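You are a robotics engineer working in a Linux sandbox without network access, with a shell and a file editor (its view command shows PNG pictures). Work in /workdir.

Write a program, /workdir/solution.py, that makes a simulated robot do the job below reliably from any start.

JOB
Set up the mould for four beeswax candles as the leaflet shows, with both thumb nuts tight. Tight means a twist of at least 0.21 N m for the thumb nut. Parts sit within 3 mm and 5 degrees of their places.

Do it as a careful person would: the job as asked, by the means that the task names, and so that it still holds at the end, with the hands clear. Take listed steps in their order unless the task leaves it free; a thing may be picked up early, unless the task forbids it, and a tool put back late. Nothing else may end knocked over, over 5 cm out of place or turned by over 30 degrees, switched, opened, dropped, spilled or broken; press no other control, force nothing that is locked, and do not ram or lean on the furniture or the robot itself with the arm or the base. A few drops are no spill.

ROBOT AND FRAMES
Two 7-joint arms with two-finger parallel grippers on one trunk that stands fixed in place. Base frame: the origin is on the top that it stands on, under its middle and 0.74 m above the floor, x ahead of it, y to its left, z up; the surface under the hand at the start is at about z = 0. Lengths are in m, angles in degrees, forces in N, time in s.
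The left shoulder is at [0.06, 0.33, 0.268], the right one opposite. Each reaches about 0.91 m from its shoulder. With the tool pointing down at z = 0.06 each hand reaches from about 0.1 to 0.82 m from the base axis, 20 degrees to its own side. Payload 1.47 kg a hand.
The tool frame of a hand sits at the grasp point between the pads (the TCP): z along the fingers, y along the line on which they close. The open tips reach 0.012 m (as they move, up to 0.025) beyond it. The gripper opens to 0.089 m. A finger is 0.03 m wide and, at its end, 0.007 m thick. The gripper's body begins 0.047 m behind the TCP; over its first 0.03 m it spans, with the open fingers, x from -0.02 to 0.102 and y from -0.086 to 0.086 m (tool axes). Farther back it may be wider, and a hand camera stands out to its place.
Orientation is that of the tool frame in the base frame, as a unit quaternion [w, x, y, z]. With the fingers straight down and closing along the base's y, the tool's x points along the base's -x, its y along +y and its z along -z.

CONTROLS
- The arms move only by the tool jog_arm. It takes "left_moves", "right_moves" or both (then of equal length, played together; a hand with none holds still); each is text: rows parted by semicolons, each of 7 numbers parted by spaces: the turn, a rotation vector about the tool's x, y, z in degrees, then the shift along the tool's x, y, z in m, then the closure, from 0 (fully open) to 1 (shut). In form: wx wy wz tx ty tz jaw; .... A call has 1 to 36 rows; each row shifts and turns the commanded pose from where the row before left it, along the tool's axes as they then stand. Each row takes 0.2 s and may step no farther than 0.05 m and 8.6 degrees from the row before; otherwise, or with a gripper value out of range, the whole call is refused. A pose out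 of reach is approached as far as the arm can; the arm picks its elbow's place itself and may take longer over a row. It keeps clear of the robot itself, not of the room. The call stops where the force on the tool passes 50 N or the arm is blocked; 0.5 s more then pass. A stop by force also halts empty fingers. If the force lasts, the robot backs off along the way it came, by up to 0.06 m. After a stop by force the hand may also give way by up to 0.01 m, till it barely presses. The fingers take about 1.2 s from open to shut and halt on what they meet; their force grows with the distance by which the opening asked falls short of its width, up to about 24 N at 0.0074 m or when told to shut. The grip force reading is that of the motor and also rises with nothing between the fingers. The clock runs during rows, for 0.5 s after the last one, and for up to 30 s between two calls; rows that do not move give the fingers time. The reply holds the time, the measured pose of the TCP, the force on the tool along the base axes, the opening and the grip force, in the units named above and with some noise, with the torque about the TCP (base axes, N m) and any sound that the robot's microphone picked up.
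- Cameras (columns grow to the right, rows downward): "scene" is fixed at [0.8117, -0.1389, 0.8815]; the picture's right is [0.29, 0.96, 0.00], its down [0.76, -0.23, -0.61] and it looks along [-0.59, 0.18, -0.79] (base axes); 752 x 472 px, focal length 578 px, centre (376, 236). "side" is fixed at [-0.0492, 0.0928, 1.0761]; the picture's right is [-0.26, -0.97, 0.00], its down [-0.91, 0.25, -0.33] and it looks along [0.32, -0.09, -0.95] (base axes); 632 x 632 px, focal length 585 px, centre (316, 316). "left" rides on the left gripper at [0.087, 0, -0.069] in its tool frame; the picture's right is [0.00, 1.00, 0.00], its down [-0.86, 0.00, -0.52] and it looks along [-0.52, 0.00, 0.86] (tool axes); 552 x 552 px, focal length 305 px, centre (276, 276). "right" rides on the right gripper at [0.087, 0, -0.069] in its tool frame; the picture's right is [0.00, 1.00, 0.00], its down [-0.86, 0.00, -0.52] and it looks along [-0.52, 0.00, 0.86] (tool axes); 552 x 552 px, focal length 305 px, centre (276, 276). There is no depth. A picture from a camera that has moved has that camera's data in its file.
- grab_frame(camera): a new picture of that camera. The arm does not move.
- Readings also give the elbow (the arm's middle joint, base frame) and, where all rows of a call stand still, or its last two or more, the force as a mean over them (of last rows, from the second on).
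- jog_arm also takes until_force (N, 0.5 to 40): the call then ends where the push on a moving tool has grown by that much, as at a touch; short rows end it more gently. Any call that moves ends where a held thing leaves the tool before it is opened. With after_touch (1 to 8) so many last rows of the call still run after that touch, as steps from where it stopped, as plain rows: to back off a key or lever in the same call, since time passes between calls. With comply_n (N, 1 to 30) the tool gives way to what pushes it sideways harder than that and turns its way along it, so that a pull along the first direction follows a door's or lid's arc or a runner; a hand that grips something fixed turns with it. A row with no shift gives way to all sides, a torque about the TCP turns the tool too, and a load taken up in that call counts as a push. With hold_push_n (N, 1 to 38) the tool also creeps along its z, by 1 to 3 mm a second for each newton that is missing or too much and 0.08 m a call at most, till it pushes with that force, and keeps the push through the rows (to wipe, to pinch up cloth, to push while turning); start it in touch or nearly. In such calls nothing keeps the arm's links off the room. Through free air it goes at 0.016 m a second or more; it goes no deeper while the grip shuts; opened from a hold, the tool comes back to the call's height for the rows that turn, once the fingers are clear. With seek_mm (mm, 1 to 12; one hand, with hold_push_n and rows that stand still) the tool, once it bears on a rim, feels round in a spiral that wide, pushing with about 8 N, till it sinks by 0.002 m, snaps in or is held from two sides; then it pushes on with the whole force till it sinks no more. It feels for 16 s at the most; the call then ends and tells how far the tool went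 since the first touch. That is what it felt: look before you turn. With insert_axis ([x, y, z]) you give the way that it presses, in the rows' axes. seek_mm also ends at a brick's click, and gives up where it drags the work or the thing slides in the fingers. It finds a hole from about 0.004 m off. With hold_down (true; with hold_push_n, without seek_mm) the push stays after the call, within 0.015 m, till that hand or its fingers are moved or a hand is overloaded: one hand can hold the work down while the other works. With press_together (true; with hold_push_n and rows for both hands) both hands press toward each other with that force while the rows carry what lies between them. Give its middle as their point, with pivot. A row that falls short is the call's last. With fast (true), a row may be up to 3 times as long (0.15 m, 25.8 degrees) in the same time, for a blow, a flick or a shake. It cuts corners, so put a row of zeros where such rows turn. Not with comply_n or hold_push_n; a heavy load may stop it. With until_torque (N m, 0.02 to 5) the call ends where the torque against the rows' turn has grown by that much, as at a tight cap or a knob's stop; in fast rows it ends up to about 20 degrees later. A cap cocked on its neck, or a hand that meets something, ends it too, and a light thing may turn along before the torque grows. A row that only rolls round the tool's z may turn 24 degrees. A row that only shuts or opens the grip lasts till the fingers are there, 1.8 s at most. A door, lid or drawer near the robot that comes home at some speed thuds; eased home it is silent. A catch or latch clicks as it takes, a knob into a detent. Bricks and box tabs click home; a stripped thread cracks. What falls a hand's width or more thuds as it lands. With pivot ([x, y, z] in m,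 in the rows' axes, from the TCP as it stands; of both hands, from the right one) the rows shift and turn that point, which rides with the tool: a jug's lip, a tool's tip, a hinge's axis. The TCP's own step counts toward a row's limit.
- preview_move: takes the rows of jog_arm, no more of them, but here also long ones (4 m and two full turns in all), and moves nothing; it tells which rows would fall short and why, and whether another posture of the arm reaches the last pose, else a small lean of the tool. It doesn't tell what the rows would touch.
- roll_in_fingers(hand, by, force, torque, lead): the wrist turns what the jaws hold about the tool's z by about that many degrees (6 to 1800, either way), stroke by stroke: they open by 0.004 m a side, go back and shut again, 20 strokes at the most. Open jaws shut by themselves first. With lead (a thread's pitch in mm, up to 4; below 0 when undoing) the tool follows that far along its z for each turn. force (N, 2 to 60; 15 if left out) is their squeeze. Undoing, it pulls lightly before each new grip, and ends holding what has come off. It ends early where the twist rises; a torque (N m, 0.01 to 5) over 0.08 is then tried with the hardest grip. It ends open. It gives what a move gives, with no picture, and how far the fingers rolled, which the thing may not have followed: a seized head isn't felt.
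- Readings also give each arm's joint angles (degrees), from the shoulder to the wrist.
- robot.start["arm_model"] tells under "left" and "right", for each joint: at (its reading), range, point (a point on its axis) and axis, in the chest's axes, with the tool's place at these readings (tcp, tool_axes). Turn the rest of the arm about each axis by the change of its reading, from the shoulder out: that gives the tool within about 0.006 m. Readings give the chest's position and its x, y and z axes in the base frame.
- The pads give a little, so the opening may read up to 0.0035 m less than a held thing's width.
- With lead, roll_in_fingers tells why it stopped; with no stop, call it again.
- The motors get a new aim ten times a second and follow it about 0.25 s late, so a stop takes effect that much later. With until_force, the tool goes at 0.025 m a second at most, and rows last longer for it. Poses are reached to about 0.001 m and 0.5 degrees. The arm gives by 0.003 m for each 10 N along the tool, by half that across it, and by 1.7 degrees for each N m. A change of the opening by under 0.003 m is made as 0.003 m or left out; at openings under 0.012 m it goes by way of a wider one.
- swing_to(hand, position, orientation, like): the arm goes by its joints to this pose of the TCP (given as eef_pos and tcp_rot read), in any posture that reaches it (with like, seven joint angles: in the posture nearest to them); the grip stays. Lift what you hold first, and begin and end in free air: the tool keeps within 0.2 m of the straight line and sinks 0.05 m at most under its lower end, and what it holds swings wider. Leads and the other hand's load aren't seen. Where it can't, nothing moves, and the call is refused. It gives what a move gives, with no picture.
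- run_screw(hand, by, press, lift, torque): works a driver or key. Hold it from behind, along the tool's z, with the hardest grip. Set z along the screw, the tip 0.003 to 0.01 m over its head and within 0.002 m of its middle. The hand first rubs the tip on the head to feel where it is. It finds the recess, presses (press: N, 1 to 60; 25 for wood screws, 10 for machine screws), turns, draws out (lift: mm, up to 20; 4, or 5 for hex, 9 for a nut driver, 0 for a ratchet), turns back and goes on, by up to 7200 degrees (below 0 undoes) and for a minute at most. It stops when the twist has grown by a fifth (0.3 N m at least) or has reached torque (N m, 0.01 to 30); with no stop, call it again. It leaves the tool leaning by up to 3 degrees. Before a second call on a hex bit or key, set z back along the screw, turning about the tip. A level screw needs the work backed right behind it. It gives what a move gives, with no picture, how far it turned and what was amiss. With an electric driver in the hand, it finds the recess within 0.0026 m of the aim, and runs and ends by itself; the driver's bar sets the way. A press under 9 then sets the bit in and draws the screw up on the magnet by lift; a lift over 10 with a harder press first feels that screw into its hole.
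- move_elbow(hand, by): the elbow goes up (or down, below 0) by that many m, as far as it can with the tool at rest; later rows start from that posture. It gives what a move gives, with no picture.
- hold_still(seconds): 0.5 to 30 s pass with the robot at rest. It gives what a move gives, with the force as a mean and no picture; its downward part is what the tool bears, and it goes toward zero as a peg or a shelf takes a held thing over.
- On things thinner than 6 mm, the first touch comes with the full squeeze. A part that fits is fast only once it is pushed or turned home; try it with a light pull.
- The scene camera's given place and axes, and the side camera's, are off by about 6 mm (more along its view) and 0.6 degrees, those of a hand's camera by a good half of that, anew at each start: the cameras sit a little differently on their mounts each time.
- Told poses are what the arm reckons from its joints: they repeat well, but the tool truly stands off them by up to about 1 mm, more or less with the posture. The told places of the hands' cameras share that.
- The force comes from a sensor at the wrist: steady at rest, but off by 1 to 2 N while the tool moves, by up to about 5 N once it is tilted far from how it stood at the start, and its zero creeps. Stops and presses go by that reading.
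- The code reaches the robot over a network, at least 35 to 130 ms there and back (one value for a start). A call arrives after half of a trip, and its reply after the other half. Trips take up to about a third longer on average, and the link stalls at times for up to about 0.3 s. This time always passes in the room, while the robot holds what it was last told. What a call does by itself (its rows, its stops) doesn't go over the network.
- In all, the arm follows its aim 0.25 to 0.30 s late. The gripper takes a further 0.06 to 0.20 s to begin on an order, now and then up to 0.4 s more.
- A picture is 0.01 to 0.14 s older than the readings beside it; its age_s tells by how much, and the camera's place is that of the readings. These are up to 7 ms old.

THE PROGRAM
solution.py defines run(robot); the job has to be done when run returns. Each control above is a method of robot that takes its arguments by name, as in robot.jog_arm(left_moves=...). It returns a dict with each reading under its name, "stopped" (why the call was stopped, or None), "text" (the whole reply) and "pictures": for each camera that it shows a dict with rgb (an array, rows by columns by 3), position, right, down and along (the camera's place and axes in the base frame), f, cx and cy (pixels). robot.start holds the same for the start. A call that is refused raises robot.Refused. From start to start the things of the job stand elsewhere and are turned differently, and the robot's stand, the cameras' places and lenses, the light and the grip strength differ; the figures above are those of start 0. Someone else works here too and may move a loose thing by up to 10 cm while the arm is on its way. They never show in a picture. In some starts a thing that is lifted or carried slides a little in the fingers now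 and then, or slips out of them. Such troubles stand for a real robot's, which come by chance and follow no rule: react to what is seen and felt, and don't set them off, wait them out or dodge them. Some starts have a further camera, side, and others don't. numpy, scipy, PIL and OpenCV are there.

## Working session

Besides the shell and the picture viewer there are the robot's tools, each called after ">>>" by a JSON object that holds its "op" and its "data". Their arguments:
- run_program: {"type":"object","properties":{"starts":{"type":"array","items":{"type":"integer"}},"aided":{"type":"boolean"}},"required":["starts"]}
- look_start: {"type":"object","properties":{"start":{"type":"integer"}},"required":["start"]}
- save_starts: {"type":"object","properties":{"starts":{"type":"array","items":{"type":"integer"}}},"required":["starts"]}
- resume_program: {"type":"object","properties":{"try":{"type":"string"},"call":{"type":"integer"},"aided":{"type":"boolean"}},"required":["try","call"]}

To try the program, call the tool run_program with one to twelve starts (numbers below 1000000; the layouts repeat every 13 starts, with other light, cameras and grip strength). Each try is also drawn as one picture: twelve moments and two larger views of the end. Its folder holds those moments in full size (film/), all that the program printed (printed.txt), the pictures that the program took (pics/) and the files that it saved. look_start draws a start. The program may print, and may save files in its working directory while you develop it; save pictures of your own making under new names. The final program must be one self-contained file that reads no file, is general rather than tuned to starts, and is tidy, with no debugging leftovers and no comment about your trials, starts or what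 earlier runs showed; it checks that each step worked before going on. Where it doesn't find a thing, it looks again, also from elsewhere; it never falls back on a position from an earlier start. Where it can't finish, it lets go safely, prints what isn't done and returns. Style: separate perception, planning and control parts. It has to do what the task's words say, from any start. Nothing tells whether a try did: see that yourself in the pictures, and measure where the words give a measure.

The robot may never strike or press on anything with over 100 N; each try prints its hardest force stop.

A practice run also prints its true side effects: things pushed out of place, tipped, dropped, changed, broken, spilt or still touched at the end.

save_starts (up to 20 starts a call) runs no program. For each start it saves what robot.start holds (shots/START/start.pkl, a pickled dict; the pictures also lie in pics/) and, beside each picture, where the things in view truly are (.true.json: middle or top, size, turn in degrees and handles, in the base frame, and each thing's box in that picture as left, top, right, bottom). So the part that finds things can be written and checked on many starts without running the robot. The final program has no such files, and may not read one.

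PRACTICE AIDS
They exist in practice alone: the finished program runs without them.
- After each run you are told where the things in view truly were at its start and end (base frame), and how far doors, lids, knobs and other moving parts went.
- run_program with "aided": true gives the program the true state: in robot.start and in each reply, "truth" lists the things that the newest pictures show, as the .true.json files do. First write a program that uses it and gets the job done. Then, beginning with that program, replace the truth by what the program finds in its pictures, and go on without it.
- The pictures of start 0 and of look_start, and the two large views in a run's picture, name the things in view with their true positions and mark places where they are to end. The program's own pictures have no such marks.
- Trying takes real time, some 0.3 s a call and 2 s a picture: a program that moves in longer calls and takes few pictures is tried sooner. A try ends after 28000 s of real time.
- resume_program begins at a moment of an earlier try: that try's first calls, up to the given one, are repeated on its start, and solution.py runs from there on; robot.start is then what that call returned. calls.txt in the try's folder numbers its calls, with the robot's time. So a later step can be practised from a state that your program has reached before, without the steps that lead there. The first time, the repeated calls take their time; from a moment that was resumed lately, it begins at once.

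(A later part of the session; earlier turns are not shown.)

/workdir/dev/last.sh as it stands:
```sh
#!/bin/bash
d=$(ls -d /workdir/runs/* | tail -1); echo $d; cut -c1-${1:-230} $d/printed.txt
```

```bash
cd /workdir; dev/last.sh 200 | head -45
```

```text
/workdir/runs/007_start0
park t2.7 r p[ 249.3 -550.5  349.4] tilt[0.2 0.2] F[ 0.3 -0.3 -0.1] T[0.04 0.05 0.  ] w88.8 g0.1 J[ -37  -37   -8  129   -5   88 -134]  
swing t6.0 l p[219.7  -0.5 250.2] tilt[0.1 0.1] F[0.1 0.1 0.2] T[-0.02  0.02  0.  ] w88.8 g0.0 J[ 62 -21   2 134   1  67 -26]  
[-0.2 -0.4  0.1] [ 0.081  -0.081  -0.1621] 7.9
[-0.5 -0.4  0.1] [ 0.081  -0.081  -0.1621] 9.9
[-0.4  0.2 -0.1] [ 0.081  -0.081  -0.1621] 11.8
[-0.1  0.  -0.2] [ 0.081  -0.081  -0.1621] 13.7
[-0.1 -0.1  0.7] [ 0.081  -0.081  -0.1621] 15.6
[ 0.  -0.2 -0.1] [ 0.081  -0.081  -0.1621] 17.6
row [-0.3 -0.2 -0.3] [ 0.081  -0.081  -0.1621]
row [ 0.  -0.3 -0.2] [ 0.081  -0.081  -0.1621]
row [-0.2 -0.4 -0.1] [ 0.081  -0.081  -0.1621]
row [-0.2  0.1  0.1] [ 0.081  -0.081  -0.1621]
row [-0.1  0.3 -0.3] [ 0.081  -0.081  -0.1621]
REFUSED it found no way there; nothing moved [ 76.3007  34.9078   0.5544  72.9791  -0.3305  72.1213 -14.9932] 5.3949126937278884e-08
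over t23.7 l p[220.5   0.6 231.7] tilt[0.1 0.1] F[0.  0.6 0.2] T[-0.08 -0.01 -0.01] w88.8 g0.0 J[ 62 -20   2 136   1  64 -26]  
grip t28.7 l p[ 209.5 -228.7  146.3] tilt[0.1 0.1] F[-0.4  0.7 -0.1] T[-0.1  -0.07  0.01] w0.0 g19.6 J[ 67  25  10  97  -5  58 -12]  
lift t29.5 l p[ 209.5 -228.7  146.3] tilt[0.1 0.1] F[0.  0.5 0.1] T[-0.07  0.    0.01] w0.0 g19.6 J[ 67  25  10  97  -5  58 -12]  {'left hand out of reach, approached as far as the arm can': 'row 1 (r
above t32.9 l p[216.6 -48.5 115.1] tilt[0.1 0.1] F[0.1 0.2 0.1] T[-0.04  0.    0.  ] w0.0 g19.9 J[ 58  -2  10 139   0  42 -23]  
touch t36.2 l p[216.9 -48.7  89.7] tilt[0.1 0.1] F[0.  0.3 0.1] T[-0.04 -0.01  0.  ] w0.0 g18.9 J[ 58   2  10 140  -1  38 -22]  
 t37.3 l p[217.  -48.8  90. ] tilt[0.2 0. ] F[-0.3  0.1  0.2] T[-0.02 -0.05  0.  ] w0.0 g19.6 J[ 58   2  10 140  -1  38 -22]  
  push t38.5 l p[216.7 -48.7  87.8] tilt[0.2 0. ] F[-0.3  0.1  0.4] T[-0.01 -0.05  0.01] w0.0 g19.3 J[ 58   2  10 140  -1  38 -22]  
  push t39.7 l p[216.6 -48.7  85.8] tilt[0.2 0. ] F[0.  0.4 0.2] T[-0.05  0.    0.  ] w0.0 g19.6 J[ 58   2  10 140  -1  37 -22]  
  push t40.9 l p[216.9 -49.1  83.8] tilt[0.2 0. ] F[0.  0.5 0.2] T[-0.07 -0.01  0.  ] w0.0 g19.2 J[ 58   3  10 140  -1  37 -22]  
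  push t42.1 l p[216.9 -48.9  81.6] tilt[0.2 0. ] F[-0.2  0.5 -0.1] T[-0.08 -0.03  0.  ] w0.0 g19.5 J[ 58   3  10 140  -1  36 -22]  
over t48.0 l p[ 214.2 -190.   200.5] tilt[-0.1  0.1] F[-0.2  0.2  0.3] T[-0.03 -0.03  0.  ] w60.1 g0.2 J[ 72  15   2 102  -1  63 -18]  
grip t52.9 l p[ 214.2 -189.5   88.1] tilt[0. 0.] F[0.  0.2 0.4] T[-0.02 -0.01  0.  ] w40.0 g23.0 J[ 71  24   3 110  -2  46 -17]  
lift t54.7 l p[ 214.4 -189.8  223.2] tilt[0. 0.] F[-0.1  0.4 -0.8] T[-0.05 -0.03  0.  ] w40.0 g23.5 J[ 69  14   5 100  -1  66 -18]  
above t58.2 l p[217.6   0.1 115. ] tilt[0. 0.] F[-0.3  0.  -0.6] T[-0.01 -0.06  0.  ] w40.0 g22.8 J[ 66 -10  -2 148   0  42 -27]  
touch t61.4 l p[218.1  -0.5  95.7] tilt[0. 0.] F[0.2 0.4 0.1] T[-0.06  0.02  0.  ] w40.0 g23.2 J[ 66  -7  -2 149   0  38 -27] stopped in row 13 (left hand): the force on the tool changed by as muc 
 t62.5 l p[218.1  -0.6  95.8] tilt[0. 0.] F[-0.1  0.4  0. ] T[-0.03  0.    0.  ] w40.0 g23.9 J[ 66  -6  -2 149   0  38 -27]  
  push t63.7 l p[218.2  -0.8  95.7] tilt[0. 0.] F[-0.7  0.6  2.9] T[-0.05  0.06 -0.02] w40.0 g23.7 J[ 66  -6  -2 149   0  38 -27]  
  push t64.9 l p[218.2  -0.8  95.7] tilt[-0.  -0.2] F[0.  0.5 6.4] T[-0.08  0.06  0.01] w40.0 g23.2 J[ 66  -7  -2 149   0  38 -27]  
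  push t66.1 l p[218.2  -0.9  95.7] tilt[ 0.1 -0.2] F[-0.9  2.9 11.2] T[-0.05  0.03 -0.01] w40.0 g22.9 J[ 66  -7  -2 149   0  38 -27]  
  push t67.3 l p[218.4  -1.3  93.4] tilt[ 0.1 -0.2] F[-1.5  2.5 12. ] T[-0.02 -0.02  0.05] w40.0 g23.3 J[ 66  -6  -2 149   0  37 -27]  
over t73.6 l p[ 286.3 -295.1  200.1] tilt[0. 0.] F[-0.1  0.4  0.1] T[-0.06 -0.01  0.  ] w60.1 g0.0 J[ 69  43   1  60  -1  77 -21]  
grip t78.3 l p[ 286.9 -294.7   88. ] tilt[ 0.2 -0. ] F[-0.2  0.2  0.4] T[-0.04 -0.05 -0.01] w40.0 g23.2 J[ 69  47   2  71  -2  62 -21]  
lift t80.1 l p[ 285.9 -295.2  223.4] tilt[0. 0.] F[-0.2  0.6 -0.7] T[-0.09 -0.03  0.  ] w40.0 g23.2 J[ 68  43   3  56  -2  81 -21]  
above t85.2 l p[218.6  46.8 114.8] tilt[ 0.2 -0. ] F[-0.2  0.1 -0.6] T[-0.01 -0.04  0.  ] w40.0 g23.1 J[ 62 -18  -2 156  -1  42 -30]  
touch t88.4 l p[218.9  46.6  96.5] tilt[ 0.2 -0. ] F[0.1 0.6 0.6] T[-0.06  0.01 -0.01] w40.0 g23.2 J[ 62 -15  -2 157  -1  38 -31] stopped in row 13 (left hand): the force on the tool changed by as muc
 t89.5 l p[218.9  46.6  96.5] tilt[0. 0.] F[-0.1  0.3  0.4] T[ 0.   -0.01 -0.01] w40.0 g23.0 J[ 62 -15  -2 157  -1  38 -31]  
  push t90.7 l p[219.1  46.4  96.5] tilt[0. 0.] F[-0.8  2.5  5.3] T[-0.01  0.04 -0.02] w40.0 g23.3 J[ 62 -15  -2 156  -1  38 -31]  
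  push t91.9 l p[219.4  46.2  96.5] tilt[0. 0.] F[-2.   4.5 10.3] T[ 0.03  0.03 -0.01] w40.0 g23.2 J[ 62 -14  -2 156  -1  38 -31]  
  push t93.1 l p[219.5  45.7  95.3] tilt[ 0.1 -0.1] F[-0.9  4.7 11.9] T[0.03 0.04 0.03] w40.0 g23.7 J[ 62 -14  -2 156  -1  38 -30]  
  push t94.3 l p[219.7  46.2  92.9] tilt[ 0.1 -0.1] F[-1.3  3.9 10.9] T[ 0.04 -0.01  0.02] w40.0 g23.3 J[ 62 -14  -2 157  -1  37 -30]  
```

```bash
cd /workdir; ls; ls dev runs; cat dev/base3.py; cat dev/mk.sh; cat dev/kin.py
```

```text
dev
pics
runs
shots
solution.py
start0
v
dev:
base.py
base2.py
base3.py
k1.py
k2.py
kin.py
last.sh
m1.py
m2.py
m3.py
m4.py
m5.py
m6.py
meas.py
mk.sh
model.py
mont.py
t1.py
t2.py
t3.py
t4.py
t5.py
t6.py

runs:
002_start0
003_start0
004_start0
005_start0
006_start0
007_start0
import numpy as np, pickle
from scipy.spatial.transform import Rotation as Rot
np.set_printoptions(precision=4,suppress=True,linewidth=200)
def quat_to_R(q): return Rot.from_quat([q[1], q[2], q[3], q[0]]).as_matrix()
def R_to_quat(R):
    x,y,z,w = Rot.from_matrix(R).as_quat(); return [float(w),float(x),float(y),float(z)]
DOWN = np.diag([-1.0, 1.0, -1.0])
def Rz(d): return Rot.from_euler('z', d, degrees=True).as_matrix()
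def Ry(d): return Rot.from_euler('y', d, degrees=True).as_matrix()
def Rx(d): return Rot.from_euler('x', d, degrees=True).as_matrix()
def Y(d): return Rz(d)@DOWN
LOG=[]
def tip(w): return 0.012+np.sqrt(0.055**2-(w/2-0.009)**2)-0.042
def jaw_for(w): return float(np.clip(1-w/0.089,0,1))
class Arm:
    state={}
    def __init__(s, robot, side):
        s.robot=robot; s.side=side; Arm.state=robot.start; s.sync(); s.jaw=0.0 if s.w>0.085 else (1.0 if s.g('grip_force')>5 else jaw_for(s.w))
        s.K=Kin(START0,side)
    def g(s,k): return np.array(Arm.state[s.side+'_'+k],float)
    p=property(lambda s:s.g('eef_pos')); R=property(lambda s:quat_to_R(s.g('tcp_rot')))
    F=property(lambda s:s.g('contact_force')); w=property(lambda s:float(s.g('grip_width'))); q=property(lambda s:s.g('joint angles'))
    def sync(s): s.ap,s.aR=s.p,s.R
    def rows(s,tp,tR,step,turn):
        p,R=s.ap,s.aR; rv=Rot.from_matrix(R.T@tR).as_rotvec()
        if abs(rv[2])>1.0:
            j=s.q[6]+np.degrees(rv[2])*(1 if s.side=='right' else -1)
            if abs(j)>180: rv=rv*(1-2*np.pi/np.linalg.norm(rv))
        n=max(1,int(np.ceil(max(np.linalg.norm(tp-p)/step, np.degrees(np.linalg.norm(rv))/turn)-1e-6)))
        d=(tp-p)/n; dR=Rot.from_rotvec(rv/n).as_matrix(); rows=[]
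        for i in range(n):
            rows.append(list(np.degrees(rv/n))+list(R.T@d)+[s.jaw]); R=R@dR
        return rows
    def go(s,p=None,R=None,jaw=None,step=0.04,turn=8.0,still=0,dz=0,**kw):
        if jaw is not None: s.jaw=jaw
        p=(s.ap if p is None else np.array(p,float))+[0,0,dz]; R=s.aR if R is None else R
        rows=s.rows(p,R,step,turn)+[[0]*6+[s.jaw]]*still
        for i in range(0,len(rows),36):
            r=s.jog(rows[i:i+36],**kw)
            if r['stopped']:
                if 'as was asked' in r['stopped']:
                    d=(p-s.ap)/np.linalg.norm(p-s.ap); s.ap=s.ap+d*((s.p-s.ap)@d)
                else: s.sync()
                return r
        s.ap,s.aR=p,R
        if 'hold_push_n' in kw or 'out of reach' in r['text']: s.sync()
        return r
    def swing(s,p,R,like=None):
        like=s.q if like is None else np.array(like,float)
        q,e=s.K.ik(np.array(p,float),R,like,pull=like)
        try: s.call('swing_to',hand=s.side,position=[float(v) for v in p],orientation=R_to_quat(R),like=[float(v) for v in q])
        except s.robot.Refused as x: print('REFUSED',x,q,e); return False
        s.ap,s.aR=np.array(p,float),R; return True
    def jog(s,rows,**kw):
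        txt='; '.join(' '.join('%.6f'%v for v in r) for r in rows)
        return s.call('jog_arm',**{s.side+'_moves':txt},**kw)
    def call(s,name,**kw):
        r=getattr(s.robot,name)(**kw); Arm.state=r; return r
    def grip(s,jaw):
        s.jaw=jaw; return s.jog([[0]*6+[jaw]])
    def still(s,t=0.5): return s.call('hold_still',seconds=t)
    def show(s,tag=''):
        r=Arm.state; h=s.side
        tilt=np.degrees(s.R[:2,2])
        extra={k:v for k,v in r.items() if not k.startswith(('left_','right_','chest','left j','right j')) and k not in('t','text','pictures','stopped','arm_model','truth')}
        print(f"{tag} t{r['t']} {h[0]} p{s.p*1000} tilt{tilt.round(1)} F{s.F} T{s.g('ft_torque')} w{s.w*1000:.1f} g{s.g('grip_force')} J{s.q.round().astype(int)}",(r['stopped'] or '')[:70],{k:str(v)[:300] for k,v in extra.items() if not k.startswith('stopped in')} or '')
    def snap(s,tag):
        r=s.robot.grab_frame(camera=s.side); p=r['pictures'][s.side]
        LOG.append(dict(tag=tag,side=s.side,pic=p,read={k:v for k,v in Arm.state.items() if k!='pictures'}))
def run(robot):
    try: main(robot)
    finally: pickle.dump(LOG,open('log.pkl','wb'))
#!/bin/bash
cd /workdir; cat dev/model.py dev/kin.py dev/base3.py $1 > solution.py
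import numpy as np
from scipy.spatial.transform import Rotation as Rot
class Kin:
    def __init__(s,start,side):
        m=start['arm_model'][side]
        s.at=np.array(m['at']); s.lim=np.array(m['range']); s.pt=np.array(m['point']); s.ax=np.array(m['axis'])
        s.ax/=np.linalg.norm(s.ax,axis=1)[:,None]
        s.tcp=np.array(m['tcp']); s.R0=np.array(m['tool_axes']).T
        s.c=np.array(start['chest position'])
    def fk(s,q):
        R=np.eye(3); t=np.zeros(3); P=[];A=[]
        for i in range(7):
            P.append(R@s.pt[i]+t+s.c); A.append(R@s.ax[i])
            Ri=Rot.from_rotvec(s.ax[i]*np.radians(q[i]-s.at[i])).as_matrix()
            t=t+R@(s.pt[i]-Ri@s.pt[i]); R=R@Ri
        return R@s.tcp+t+s.c, R@s.R0, np.array(P), np.array(A)
    def ik(s,p,R,q0,it=100,pull=None):
        q=np.array(q0,float)
        for k in range(it):
            cp,cR,P,A=s.fk(q)
            e=np.r_[p-cp, 0.3*Rot.from_matrix(R@cR.T).as_rotvec()]
            J=np.vstack([np.cross(A,cp-P).T,0.3*A.T])
            Ji=J.T@np.linalg.inv(J@J.T+1e-5*np.eye(6))
            dq=np.degrees(Ji@e)
            if pull is not None and k<it-10: dq+=(np.eye(7)-Ji@J)@(0.3*(pull-q))
            elif np.linalg.norm(e)<1e-5: break
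            dq*=min(1,15/max(1e-9,np.abs(dq).max()))
            q=np.clip(q+dq,s.lim[:,0],s.lim[:,1])
        return q,np.linalg.norm(e)
```

```bash
cd /workdir; cat dev/t6.py; cat runs/007_start0/printed.txt | cut -c1-600
```

```text
FOOT=np.array([0.2186,0.0237]); FY=-91.85
def fp(s,z): return np.r_[FOOT+s*np.array([np.cos(np.radians(FY)),np.sin(np.radians(FY))]),z]
def main(robot):
    L=Arm(robot,'left'); R=Arm(robot,'right')
    R.swing([0.25,-0.55,0.35],Y(-90),[-50,-30,0,130,0,70,-100]); R.show('park')
    L.swing([0.22,0.0,0.25],Y(90),[60,-20,0,140,0,60,-30]); L.show('swing')
    for d in ([0.0003,0,0],[0.0003,0,0],[0,0.0003,0],[0,0,-0.003],[0,0,-0.003],[0,0,-0.03]):
        L.swing(L.ap+d,Y(90)); L.still(); print((L.p-L.ap)*1000, np.degrees(Rot.from_matrix(L.aR.T@L.R).as_rotvec()),Arm.state['t'])
    for d in ([0,0,-0.003],[0,0,-0.003],[0,0,-0.003],[0,0,-0.003],[0,0,0.03]):
        L.go(L.ap+d,Y(90),still=2); print('row',(L.p-L.ap)*1000, np.degrees(Rot.from_matrix(L.aR.T@L.R).as_rotvec()))
    for k,(T,s) in enumerate(zip([[0.2067,-0.2891],[0.2143,-0.1896],[0.2865,-0.2951],[0.294,-0.1956]],(0.072,0.024,-0.024,-0.072))):
        yaw=FY+180
        L.swing([*T,0.2],Y(yaw),[75,10,0,110,0,60,-15]); L.show('over')
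        L.go([*T,0.13],jaw=jaw_for(0.06),still=2); L.snap('tube_pre')
        L.go([*T,0.088],step=0.02); L.grip(1); L.show('grip')
        L.go(dz=0.135,still=2); L.show('lift'); L.snap('tube_held')
        L.go(fp(s,0.223)); L.go(fp(s,0.115),still=2); L.show('above'); L.snap('tube_above')
        L.go(fp(s,0.09),step=0.002,until_force=5); L.show('touch'); L.still(); L.show()
        for i in range(4):
            L.go(dz=-0.002,still=2); L.show('  push')
            if L.F[2]>20: break
        L.snap('tube_in')
        L.go(L.p); L.grip(jaw_for(0.06)); L.go(dz=0.1,still=2); L.snap('tube_done')
park t2.7 r p[ 249.3 -550.5  349.4] tilt[0.2 0.2] F[ 0.3 -0.3 -0.1] T[0.04 0.05 0.  ] w88.8 g0.1 J[ -37  -37   -8  129   -5   88 -134]  
swing t6.0 l p[219.7  -0.5 250.2] tilt[0.1 0.1] F[0.1 0.1 0.2] T[-0.02  0.02  0.  ] w88.8 g0.0 J[ 62 -21   2 134   1  67 -26]  
[-0.2 -0.4  0.1] [ 0.081  -0.081  -0.1621] 7.9
[-0.5 -0.4  0.1] [ 0.081  -0.081  -0.1621] 9.9
[-0.4  0.2 -0.1] [ 0.081  -0.081  -0.1621] 11.8
[-0.1  0.  -0.2] [ 0.081  -0.081  -0.1621] 13.7
[-0.1 -0.1  0.7] [ 0.081  -0.081  -0.1621] 15.6
[ 0.  -0.2 -0.1] [ 0.081  -0.081  -0.1621] 17.6
row [-0.3 -0.2 -0.3] [ 0.081  -0.081  -0.1621]
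row [ 0.  -0.3 -0.2] [ 0.081  -0.081  -0.1621]
row [-0.2 -0.4 -0.1] [ 0.081  -0.081  -0.1621]
row [-0.2  0.1  0.1] [ 0.081  -0.081  -0.1621]
row [-0.1  0.3 -0.3] [ 0.081  -0.081  -0.1621]
REFUSED it found no way there; nothing moved [ 76.3007  34.9078   0.5544  72.9791  -0.3305  72.1213 -14.9932] 5.3949126937278884e-08
over t23.7 l p[220.5   0.6 231.7] tilt[0.1 0.1] F[0.  0.6 0.2] T[-0.08 -0.01 -0.01] w88.8 g0.0 J[ 62 -20   2 136   1  64 -26]  
grip t28.7 l p[ 209.5 -228.7  146.3] tilt[0.1 0.1] F[-0.4  0.7 -0.1] T[-0.1  -0.07  0.01] w0.0 g19.6 J[ 67  25  10  97  -5  58 -12]  
lift t29.5 l p[ 209.5 -228.7  146.3] tilt[0.1 0.1] F[0.  0.5 0.1] T[-0.07  0.    0.01] w0.0 g19.6 J[ 67  25  10  97  -5  58 -12]  {'left hand out of reach, approached as far as the arm can': 'row 1 (row 1: the arm would meet the other arm; short by 0.034 m and 0.0 degrees)'}
above t32.9 l p[216.6 -48.5 115.1] tilt[0.1 0.1] F[0.1 0.2 0.1] T[-0.04  0.    0.  ] w0.0 g19.9 J[ 58  -2  10 139   0  42 -23]  
touch t36.2 l p[216.9 -48.7  89.7] tilt[0.1 0.1] F[0.  0.3 0.1] T[-0.04 -0.01  0.  ] w0.0 g18.9 J[ 58   2  10 140  -1  38 -22]  
 t37.3 l p[217.  -48.8  90. ] tilt[0.2 0. ] F[-0.3  0.1  0.2] T[-0.02 -0.05  0.  ] w0.0 g19.6 J[ 58   2  10 140  -1  38 -22]  
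  push t38.5 l p[216.7 -48.7  87.8] tilt[0.2 0. ] F[-0.3  0.1  0.4] T[-0.01 -0.05  0.01] w0.0 g19.3 J[ 58   2  10 140  -1  38 -22]  
  push t39.7 l p[216.6 -48.7  85.8] tilt[0.2 0. ] F[0.  0.4 0.2] T[-0.05  0.    0.  ] w0.0 g19.6 J[ 58   2  10 140  -1  37 -22]  
  push t40.9 l p[216.9 -49.1  83.8] tilt[0.2 0. ] F[0.  0.5 0.2] T[-0.07 -0.01  0.  ] w0.0 g19.2 J[ 58   3  10 140  -1  37 -22]  
  push t42.1 l p[216.9 -48.9  81.6] tilt[0.2 0. ] F[-0.2  0.5 -0.1] T[-0.08 -0.03  0.  ] w0.0 g19.5 J[ 58   3  10 140  -1  36 -22]  
over t48.0 l p[ 214.2 -190.   200.5] tilt[-0.1  0.1] F[-0.2  0.2  0.3] T[-0.03 -0.03  0.  ] w60.1 g0.2 J[ 72  15   2 102  -1  63 -18]  
grip t52.9 l p[ 214.2 -189.5   88.1] tilt[0. 0.] F[0.  0.2 0.4] T[-0.02 -0.01  0.  ] w40.0 g23.0 J[ 71  24   3 110  -2  46 -17]  
lift t54.7 l p[ 214.4 -189.8  223.2] tilt[0. 0.] F[-0.1  0.4 -0.8] T[-0.05 -0.03  0.  ] w40.0 g23.5 J[ 69  14   5 100  -1  66 -18]  
above t58.2 l p[217.6   0.1 115. ] tilt[0. 0.] F[-0.3  0.  -0.6] T[-0.01 -0.06  0.  ] w40.0 g22.8 J[ 66 -10  -2 148   0  42 -27]  
touch t61.4 l p[218.1  -0.5  95.7] tilt[0. 0.] F[0.2 0.4 0.1] T[-0.06  0.02  0.  ] w40.0 g23.2 J[ 66  -7  -2 149   0  38 -27] stopped in row 13 (left hand): the force on the tool changed by as muc 
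 t62.5 l p[218.1  -0.6  95.8] tilt[0. 0.] F[-0.1  0.4  0. ] T[-0.03  0.    0.  ] w40.0 g23.9 J[ 66  -6  -2 149   0  38 -27]  
  push t63.7 l p[218.2  -0.8  95.7] tilt[0. 0.] F[-0.7  0.6  2.9] T[-0.05  0.06 -0.02] w40.0 g23.7 J[ 66  -6  -2 149   0  38 -27]  
  push t64.9 l p[218.2  -0.8  95.7] tilt[-0.  -0.2] F[0.  0.5 6.4] T[-0.08  0.06  0.01] w40.0 g23.2 J[ 66  -7  -2 149   0  38 -27]  
  push t66.1 l p[218.2  -0.9  95.7] tilt[ 0.1 -0.2] F[-0.9  2.9 11.2] T[-0.05  0.03 -0.01] w40.0 g22.9 J[ 66  -7  -2 149   0  38 -27]  
  push t67.3 l p[218.4  -1.3  93.4] tilt[ 0.1 -0.2] F[-1.5  2.5 12. ] T[-0.02 -0.02  0.05] w40.0 g23.3 J[ 66  -6  -2 149   0  37 -27]  
over t73.6 l p[ 286.3 -295.1  200.1] tilt[0. 0.] F[-0.1  0.4  0.1] T[-0.06 -0.01  0.  ] w60.1 g0.0 J[ 69  43   1  60  -1  77 -21]  
grip t78.3 l p[ 286.9 -294.7   88. ] tilt[ 0.2 -0. ] F[-0.2  0.2  0.4] T[-0.04 -0.05 -0.01] w40.0 g23.2 J[ 69  47   2  71  -2  62 -21]  
lift t80.1 l p[ 285.9 -295.2  223.4] tilt[0. 0.] F[-0.2  0.6 -0.7] T[-0.09 -0.03  0.  ] w40.0 g23.2 J[ 68  43   3  56  -2  81 -21]  
above t85.2 l p[218.6  46.8 114.8] tilt[ 0.2 -0. ] F[-0.2  0.1 -0.6] T[-0.01 -0.04  0.  ] w40.0 g23.1 J[ 62 -18  -2 156  -1  42 -30]  
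touch t88.4 l p[218.9  46.6  96.5] tilt[ 0.2 -0. ] F[0.1 0.6 0.6] T[-0.06  0.01 -0.01] w40.0 g23.2 J[ 62 -15  -2 157  -1  38 -31] stopped in row 13 (left hand): the force on the tool changed by as muc 
 t89.5 l p[218.9  46.6  96.5] tilt[0. 0.] F[-0.1  0.3  0.4] T[ 0.   -0.01 -0.01] w40.0 g23.0 J[ 62 -15  -2 157  -1  38 -31]  
  push t90.7 l p[219.1  46.4  96.5] tilt[0. 0.] F[-0.8  2.5  5.3] T[-0.01  0.04 -0.02] w40.0 g23.3 J[ 62 -15  -2 156  -1  38 -31]  
  push t91.9 l p[219.4  46.2  96.5] tilt[0. 0.] F[-2.   4.5 10.3] T[ 0.03  0.03 -0.01] w40.0 g23.2 J[ 62 -14  -2 156  -1  38 -31]  
  push t93.1 l p[219.5  45.7  95.3] tilt[ 0.1 -0.1] F[-0.9  4.7 11.9] T[0.03 0.04 0.03] w40.0 g23.7 J[ 62 -14  -2 156  -1  38 -30]  
  push t94.3 l p[219.7  46.2  92.9] tilt[ 0.1 -0.1] F[-1.3  3.9 10.9] T[ 0.04 -0.01  0.02] w40.0 g23.3 J[ 62 -14  -2 157  -1  37 -30]  
over t101.1 l p[ 294.1 -195.8  199.6] tilt[-0.2  0.1] F[0.  0.2 0. ] T[-0.03  0.    0.  ] w60.1 g0.0 J[ 69  22  -3  93   2  65 -27]  
grip t105.7 l p[ 293.9 -195.9   88.3] tilt[ 0.2 -0. ] F[-0.2 -0.1 -0.1] T[-0.02 -0.05  0.  ] w40.0 g23.3 J[ 68  29  -2 101   1  49 -26]  
lift t107.5 l p[ 293.7 -195.5  222.9] tilt[ 0.2 -0. ] F[ 0.2  0.1 -0.6] T[-0.02  0.03  0.  ] w40.0 g23.9 J[ 69  20  -3  91   1  68 -26]  
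above t112.2 l p[221.2  95.4 115.7] tilt[ 0.2 -0. ] F[ 0.1  0.2 -0.6] T[-0.03  0.    0.  ] w40.0 g23.2 J[ 63 -27  -8 163  -5  44 -32]  
touch t115.4 l p[221.7  94.7  96.2] tilt[ 0.1 -0.1] F[-0.4  0.5  0. ] T[-0.08 -0.06  0.  ] w40.0 g23.2 J[ 63 -24  -8 164  -5  40 -32] stopped in row 13 (left hand): the force on the tool changed by as muc 
 t116.5 l p[220.9  94.7  96.1] tilt[ 0.1 -0.1] F[-0.3  0.2  0. ] T[-0.05 -0.08  0.  ] w40.0 g23.4 J[ 63 -24  -8 164  -5  40 -32]  
  push t117.7 l p[221.2  94.3  96. ] tilt[ 0.1 -0.1] F[-1.2  1.7  4.8] T[-0.02 -0.04  0.  ] w40.0 g23.8 J[ 63 -24  -8 164  -5  40 -32]  
  push t119.0 l p[221.8  94.   95.9] tilt[ 0.1 -0.1] F[-3.3  1.6  9.5] T[0.03 0.01 0.01] w40.0 g23.2 J[ 63 -24  -8 164  -5  39 -32]  
  push t120.2 l p[221.7  94.   95.1] tilt[ 0.1 -0.2] F[-2.6  2.2 11.6] T[0.03 0.06 0.03] w40.0 g24.1 J[ 63 -24  -8 164  -5  39 -32]  
  push t121.4 l p[221.6  93.7  93.2] tilt[ 0.1 -0.2] F[-2.4  2.4 11.9] T[-0.02  0.07  0.04] w40.0 g24.0 J[ 63 -23  -8 164  -5  39 -32]  
```

```bash
cd /workdir; cat dev/meas.py; cat dev/model.py | cut -c1-1500
```

```text
import numpy as np, cv2, pickle
from scipy.spatial.transform import Rotation as Rot
from scipy.optimize import least_squares
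from scipy.ndimage import gaussian_filter1d
np.set_printoptions(precision=4,suppress=True,linewidth=200)
class V:
    def __init__(s,pic,side=None):
        s.rgb=pic['rgb']; s.img=s.rgb.astype(np.float32); s.side=side
        R=np.column_stack([pic['right'],pic['down'],pic['along']]); u,_,vt=np.linalg.svd(R); s.R0=u@vt
        s.c0=np.array(pic['position'],float); s.f=pic['f']; s.pp=np.array([pic['cx'],pic['cy']])-0.5
    def pose(s,m): return s.R0@Rot.from_rotvec(m[:3]).as_matrix(), s.c0+s.R0@m[3:6]
    def proj(s,P,m):
        R,c=s.pose(m); Q=(P-c)@R
        return Q[:,:2]/np.maximum(Q[:,2:],1e-3)*s.f+s.pp
    def back(s,uv,z,m):
        R,c=s.pose(m); d=R@np.r_[(np.array(uv)-s.pp)/s.f,1]
        return c+d*(z-c[2])/d[2]
def ring(c,r,n=40):
    a=np.arange(n)*2*np.pi/n
    return np.c_[c[0]+r*np.cos(a),c[1]+r*np.sin(a),np.full(n,c[2])]
def line(a,b,n=20):
    t=((np.arange(n)+0.5)/n)[:,None]; return np.array(a)*(1-t)+np.array(b)*t
def place(P,x,y,yaw,z=0):
    c,s=np.cos(yaw),np.sin(yaw)
    return np.c_[x+c*P[:,0]-s*P[:,1],y+s*P[:,0]+c*P[:,1],P[:,2]+z]
def select(kind,uv):
    if kind=='hull':
        idx=cv2.convexHull((uv*16).astype(np.float32),returnPoints=False)[:,0]
        q=uv[idx]; a=np.roll(q,-1,0)-q; b=q-np.roll(q,1,0)
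        a/=np.linalg.norm(a,axis=1)[:,None]+1e-9; b/=np.linalg.norm(b,axis=1)[:,None]+1e-9
        t=a+b
    elif kind=='ring':
        idx=np.arange(len(uv)); t=np.roll(uv,-1,0)-np.roll(uv,1,0)
    else:
        idx=np.arange(len(uv)); t=np.gradient(uv,axis=0)
    t/=np.linalg.norm(t,axis=1)[:,None]+1e-9
    n=np.c_[t[:,1],-t[:,0]]
    if kind!='line' and np.sum(n*(uv[idx]-uv[idx].mean(0)))<0: n=-n
    return idx,n
def edges(v,uv,n,k,col=None):
    s=np.arange(-k-2,k+2.01,0.25); t=np.c_[-n[:,1],n[:,0]]
    pr=0
    for o in (-0.8,0,0.8):
        X=(uv[:,None]+s[None,:,None]*n[:,None]+o*t[:,None]).astype(np.float32)
        pr=pr+cv2.remap(v.img,X[...,0],X[...,1],cv2.INTER_LINEAR,borderMode=cv2.BORDER_REPLICATE)/3
    g=gaussian_filter1d(pr,2.5,axis=1,order=1)*4
    g=np.linalg.norm(g,axis=2) if col is None else np.maximum(-(g@np.array(col,np.float32)),0)
    w=g*np.exp(-0.5*(s/(k*0.9))**2); pk=np.zeros_like(g,bool); pk[:,1:-1]=(g[:,1:-1]>=g[:,:-2])&(g[:,1:-1]>g[:,2:]); w[~pk]=0; w[:,np.abs(s)>k]=0
    j=np.clip(w.argmax(1),1,len(s)-2); i=np.arange(len(uv))
    a,b,c=g[i,j-1],g[i,j],g[i,j+1]
    off=s[j]+0.25*np.clip(0.5*(a-c)/np.minimum(a-2*b+c,-1e-6),-1,1)
    ok=(w[i,j]>0)&(b>3)&(uv>4).all(1)&(uv[:,0]<547)&(uv[:,1]<495)
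    return off,ok
FM=np.zeros((552,552),np.uint8)
for poly in ([(0,552),(0,440),(50,425),(125,318),(150,318),(170,370),(135,490),(140,552)],):
    p=np.array(poly); cv2.fillPoly(FM,[p],1); p[:,0]=552-p[:,0]; cv2.fillPoly(FM,[p],1)
def fit(model,par,free,views,ks=(8,5,3,2,2),mask=FM,verbose=True):
    """model(par,view)->[(kind,P,col)], par dict"""
    par={k:np.array(v,float) for k,v in par.items()}
    def unpack(x):
        p=dict(par); i=0
        for k in free:
            n=par[k].size; p[k]=x[i:i+n].reshape(par[k].shape); i+=n
        return p
    x=np.concatenate([par[k].ravel() for k in free])
    for k in ks:
        p=unpack(x); obs=[]
        for v in views:
            cs=model(p,v); m=p[v.side]; I=[];N=[];E=[];o=0
            for kind,P,col in cs:
                uv=v.proj(P,m); 
                if np.abs(uv).max()<3000:
                    idx,n=select(kind,uv); q=uv[idx]
                    off,ok=edges(v,q,n,k,col)
                    qi=np.clip(q.astype(int),0,551); ok&=mask[qi[:,1],qi[:,0]]==0
                    I.append(idx[ok]+o);N.append(n[ok]);E.append((q+off[:,None]*n)[ok])
                o+=len(P)
            obs.append((np.concatenate(I),np.concatenate(N),np.concatenate(E)))
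        def res(x):
            p=unpack(x); out=[]
            for v,(I,N,E) in zip(views,obs):
                P=np.concatenate([c[1] for c in model(p,v)])[I]
                out.append(((v.proj(P,p[v.side])-E)*N).sum(1))
            return np.concatenate(out)
        r=least_squares(res,x,loss='cauchy',f_scale=0.15*k,x_scale=1e-3,diff_step=None,max_nfev=8)
        x=r.x
    p=unpack(x); rr=res(x)
    if verbose:
        print('n',len(rr),'med',np.median(np.abs(rr)))
        for k in free: print('  ',k,p[k]*1000)
    return p
def draw(model,p,views,out,sc=2,crop=None,cols=3):
    ims=[]
    for v in views:
        im=cv2.resize(v.rgb[...,::-1],None,fx=sc,fy=sc,interpolation=cv2.INTER_CUBIC); al=[]
        for kind,P,col in model(p,v):
            uv=v.proj(P,p[v.side])
            if np.abs(uv).max()>3000: continue
            idx,n=select(kind,uv); al.append(uv)
            for q in uv[idx]: cv2.circle(im,tuple(((q+0.5)*sc*4-2).astype(int)),3,(0,255,255),-1,cv2.LINE_AA,2)
        if crop:
            c=(np.clip(np.concatenate(al).mean(0),crop/2,552-crop/2)*sc).astype(int); h=int(crop*sc/2)
            im=im[c[1]-h:c[1]+h,c[0]-h:c[0]+h]
        ims.append(im[::-1,::-1])
    while len(ims)%cols: ims.append(ims[0]*0)
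    cv2.imwrite(out,np.vstack([np.hstack(ims[i:i+cols]) for i in range(0,len(ims),cols)]))
def load(run):
    log=pickle.load(open(f'runs/{run}/log.pkl','rb')); vs=[]
    for l in log:
        v=V(l['pic'],l['side']); v.tag=l['tag']; v.read=l['read']; vs.append(v)
    return vs
M0=np.array([[0,1,0],[-0.8560,0,-0.5170],[-0.5170,0,0.8560]]).T
def loadB(run):
    vs=load(run)
    for v in vs: v.c0=np.array(v.read[v.side+'_eef_pos'])+v.R0@M0.T@np.array([0.0867,0,-0.069])
    return vs
RED=(0.7,-0.7,0)
def plugs(p,v):
    cs=[]
    for i in range(4):
        x=(i-1.5)*0.048
        P=np.vstack([ring((x,0,0),0.0164),ring((x,0,0.0056),0.0164),ring((x,0,0.0091),0.0138)])
        cs.append(('hull',place(P,*p['pose'],p['z0']),RED))
    return cs
START0={'arm_model': {'left': {'at': [36.85, -24.8, -17.25, 131.55, -7.49, 72.4, -156.64], 'range': [[-175.0, 175.0], [-116.0, 118.0], [-175.0, 175.0], [-3.0, 181.0], [-175.0, 175.0], [-95.0, 178.0], [-175.0, 175.0]], 'point': [[0.06, 0.33, 0.0], [0.06, 0.33, 0.0], [-0.0384, 0.4037, 0.266], [0.0074, 0.3889, 0.287], [0.3324, 0.2593, 0.2568], [0.3324, 0.2593, 0.2568], [0.4021, 0.2292, 0.1598]], 'axis': [[0.0, 0.0, -1.0], [0.5997, 0.8002, 0.0], [0.3357, -0.2516, -0.9077], [0.3573, 0.9257, -0.1244], [-0.8749, 0.3784, 0.3023], [0.3969, 0.9179, -0.0002], [-0.0001, 0.0002, 1.0]], 'slides': [False, False, False, False, False, False, False], 'tcp': [0.4022, 0.2291, 0.01], 'tool_axes': [[-1.0, 0.0004, -0.0001], [0.0004, 1.0, -0.0002], [0.0001, -0.0002, -1.0]]}, 'right': {'at': [56.88, -25.85, -19.61, 117.1, -8.42, 87.47, -140.47], 'range': [[-175.0, 175.0], [-116.0, 118.0], [-175.0, 175.0], [-3.0, 181.0], [-175.0, 175.0], [-95.0, 178.0], [-175.0, 175.0]], 'point': [[0.06, -0.33, 0.0], [0.06, -0.33, 0.0], [-0.0098, -0.437, 0.2637], [0.0293, -0.4093,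 0.2853], [0.3032, -0.1984, 0.3467], [0.3032, -0.1984, 0.3467], [0.3619, -0.1501, 0.2497]], 'axis': [[0.0, 0.0, 1.0], [-0.8375, 0.5465, 0.0], [-0.2382, -0.3651, 0.9], [-0.6239, 0.7677, 0.1463], [0.7712, 0.6351, -0.0443], [-0.6357, 0.7719, 0.0], [-0.0002, -0.0001, -1.0]], 'slides': [False, False, False, False, False, False, False], 'tcp': [0.3619, -0.1501, 0.0999], 'tool_axes': [[-1.0, 0.001, 0.0002], [0.001, 1.0, -0.0001], [-0.0002, -0.0001, 
```

View /workdir/start0/pics/000_scene.png

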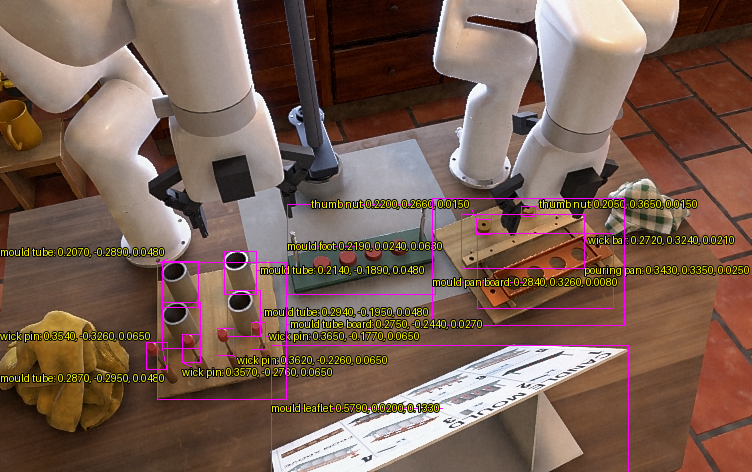

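```bash
cd /workdir; ls shots/0 shots/0/pics; cat shots/0/pics/000_scene.true.json | head -c 3500; ls runs/007_start0; head -c 1500 runs/007_start0/calls.txt
```

```text
shots/0:
pics
start.pkl

shots/0/pics:
000_left.json
000_left.png
000_left.true.json
000_right.json
000_right.png
000_right.true.json
000_scene.json
000_scene.png
000_scene.true.json
000_side.json
000_side.png
000_side.true.json
{"time_s": 0.0, "things": [{"name": "mould foot", "centre": [0.219, 0.024, 0.063], "size": [0.26, 0.08, 0.126], "yaw": -92.0, "tilt": 0, "foot_top_z": [0.0, 0.126], "box": [287, 204, 435, 294]}, {"name": "mould tube", "centre": [0.214, -0.189, 0.048], "size": [0.04, 0.04, 0.08], "yaw": -94.0, "tilt": 0, "foot_top_z": [0.008, 0.088], "box": [224, 251, 256, 294]}, {"name": "wick pin", "centre": [0.365, -0.177, 0.065], "size": [0.015, 0.015, 0.114], "yaw": -94.0, "tilt": 1, "foot_top_z": [0.008, 0.123], "box": [251, 322, 265, 349]}, {"name": "mould tube", "centre": [0.207, -0.289, 0.048], "size": [0.04, 0.04, 0.08], "yaw": -94.0, "tilt": 0, "foot_top_z": [0.008, 0.088], "box": [162, 261, 198, 307]}, {"name": "wick pin", "centre": [0.362, -0.226, 0.065], "size": [0.015, 0.015, 0.114], "yaw": -94.0, "tilt": 1, "foot_top_z": [0.008, 0.123], "box": [217, 328, 233, 355]}, {"name": "mould tube", "centre": [0.294, -0.195, 0.048], "size": [0.04, 0.04, 0.08], "yaw": -94.0, "tilt": 0, "foot_top_z": [0.008, 0.088], "box": [227, 290, 260, 336]}, {"name": "wick pin", "centre": [0.357, -0.276, 0.065], "size": [0.015, 0.015, 0.114], "yaw": -94.0, "tilt": 1, "foot_top_z": [0.008, 0.123], "box": [182, 334, 200, 362]}, {"name": "mould tube", "centre": [0.287, -0.295, 0.048], "size": [0.04, 0.04, 0.08], "yaw": -94.0, "tilt": 0, "foot_top_z": [0.008, 0.088], "box": [162, 302, 200, 348]}, {"name": "wick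 pin", "centre": [0.354, -0.326, 0.065], "size": [0.015, 0.015, 0.114], "yaw": -94.0, "tilt": 1, "foot_top_z": [0.008, 0.123], "box": [146, 342, 167, 369]}, {"name": "pouring pan", "centre": [0.343, 0.335, 0.025], "size": [0.258, 0.054, 0.017], "yaw": -82.0, "tilt": 0, "foot_top_z": [0.016, 0.033], "box": [477, 233, 613, 308]}, {"name": "wick bar", "centre": [0.272, 0.324, 0.021], "size": [0.258, 0.018, 0.01], "yaw": -82.0, "tilt": 0, "foot_top_z": [0.016, 0.026], "box": [461, 214, 584, 268]}, {"name": "thumb nut", "centre": [0.205, 0.365, 0.015], "size": [0.028, 0.028, 0.014], "yaw": -82.0, "tilt": 0, "foot_top_z": [0.008, 0.022], "box": [521, 206, 535, 216]}, {"name": "thumb nut", "centre": [0.22, 0.266, 0.015], "size": [0.028, 0.028, 0.014], "yaw": -82.0, "tilt": 0, "foot_top_z": [0.008, 0.022], "box": [476, 219, 491, 234]}, {"name": "mould pan board", "centre": [0.284, 0.326, 0.008], "size": [0.28, 0.22, 0.016], "yaw": -82.0, "tilt": 0, "foot_top_z": [0.0, 0.016], "box": [432, 198, 624, 325]}, {"name": "mould leaflet", "centre": [0.579, 0.02, 0.133], "size": [0.42, 0.193, 0.265], "yaw": -83.0, "tilt": 0, "foot_top_z": [0.0, 0.265], "box": [271, 345, 628, 472]}, {"name": "mould tube board", "centre": [0.275, -0.244, 0.027], "size": [0.2, 0.22, 0.053], "yaw": -94.0, "tilt": 0, "foot_top_z": [0.0, 0.053], "box": [157, 262, 286, 399]}]}calls.txt
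film
film.png
log.pkl
pics
printed.txt
solution.py
1 2.7 s swing_to
2 6.0 s swing_to
3 6.9 s swing_to
4 7.9 s hold_still
5 8.8 s swing_to
6 9.9 s hold_still
7 10.7 s swing_to
8 11.8 s hold_still
9 12.6 s swing_to
10 13.7 s hold_still
11 14.6 s swing_to
12 15.6 s hold_still
13 16.6 s swing_to
14 17.6 s hold_still
15 18.9 s jog_arm
16 20.1 s jog_arm
17 21.3 s jog_arm
18 22.5 s jog_arm
19 23.7 s jog_arm
20 26.0 s jog_arm
21 26.1 s grab_frame
22 26.9 s jog_arm
23 28.7 s jog_arm
24 29.5 s jog_arm
25 29.6 s grab_frame
26 31.3 s jog_arm
27 32.9 s jog_arm
28 32.9 s grab_frame
29 36.2 s jog_arm
30 37.3 s hold_still
31 38.5 s jog_arm
32 39.7 s jog_arm
33 40.9 s jog_arm
34 42.1 s jog_arm
35 42.2 s grab_frame
36 43.0 s jog_arm
37 44.8 s jog_arm
38 46.4 s jog_arm
39 46.5 s grab_frame
40 48.0 s swing_to
41 49.4 s jog_arm
42 49.5 s grab_frame
43 51.0 s jog_arm
44 52.9 s jog_arm
45 54.7 s jog_arm
46 54.8 s grab_frame
47 56.6 s jog_arm
48 58.2 s jog_arm
49 58.3 s grab_frame
50 61.4 s jog_arm
51 62.5 s hold_still
52 63.7 s jog_arm
53 64.9 s jog_arm
54 66.1 s jog_arm
55 67.3 s jog_arm
56 67.4 s grab_frame
57 68.3 s jog_arm
58 69.5 s jog_arm
59 71.1 s jog_arm
60 71.2 s grab_frame
61 73.6 s swing_to
62 75.0 s jog_arm
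63 75.1 s grab_frame
64 76.3 s jog_arm
65 78.3 s jog_arm
66 80.1 s jog_arm
67 80.2 s grab_frame
68 83.4 s jog_arm
69 85.2 s jog_arm
70 85.2 s grab_frame
71 88.4 s jog_arm
72 89.5 s hold_still
73 90.7 s jog_arm
74 91.9 s jog_arm
75 93.1 s jog_arm
76 94.3 s jog_arm
77 94.5 s grab_frame
78 95.3 s jog_arm
79 97.3 s jog_arm
80 98.9 s jog_
```

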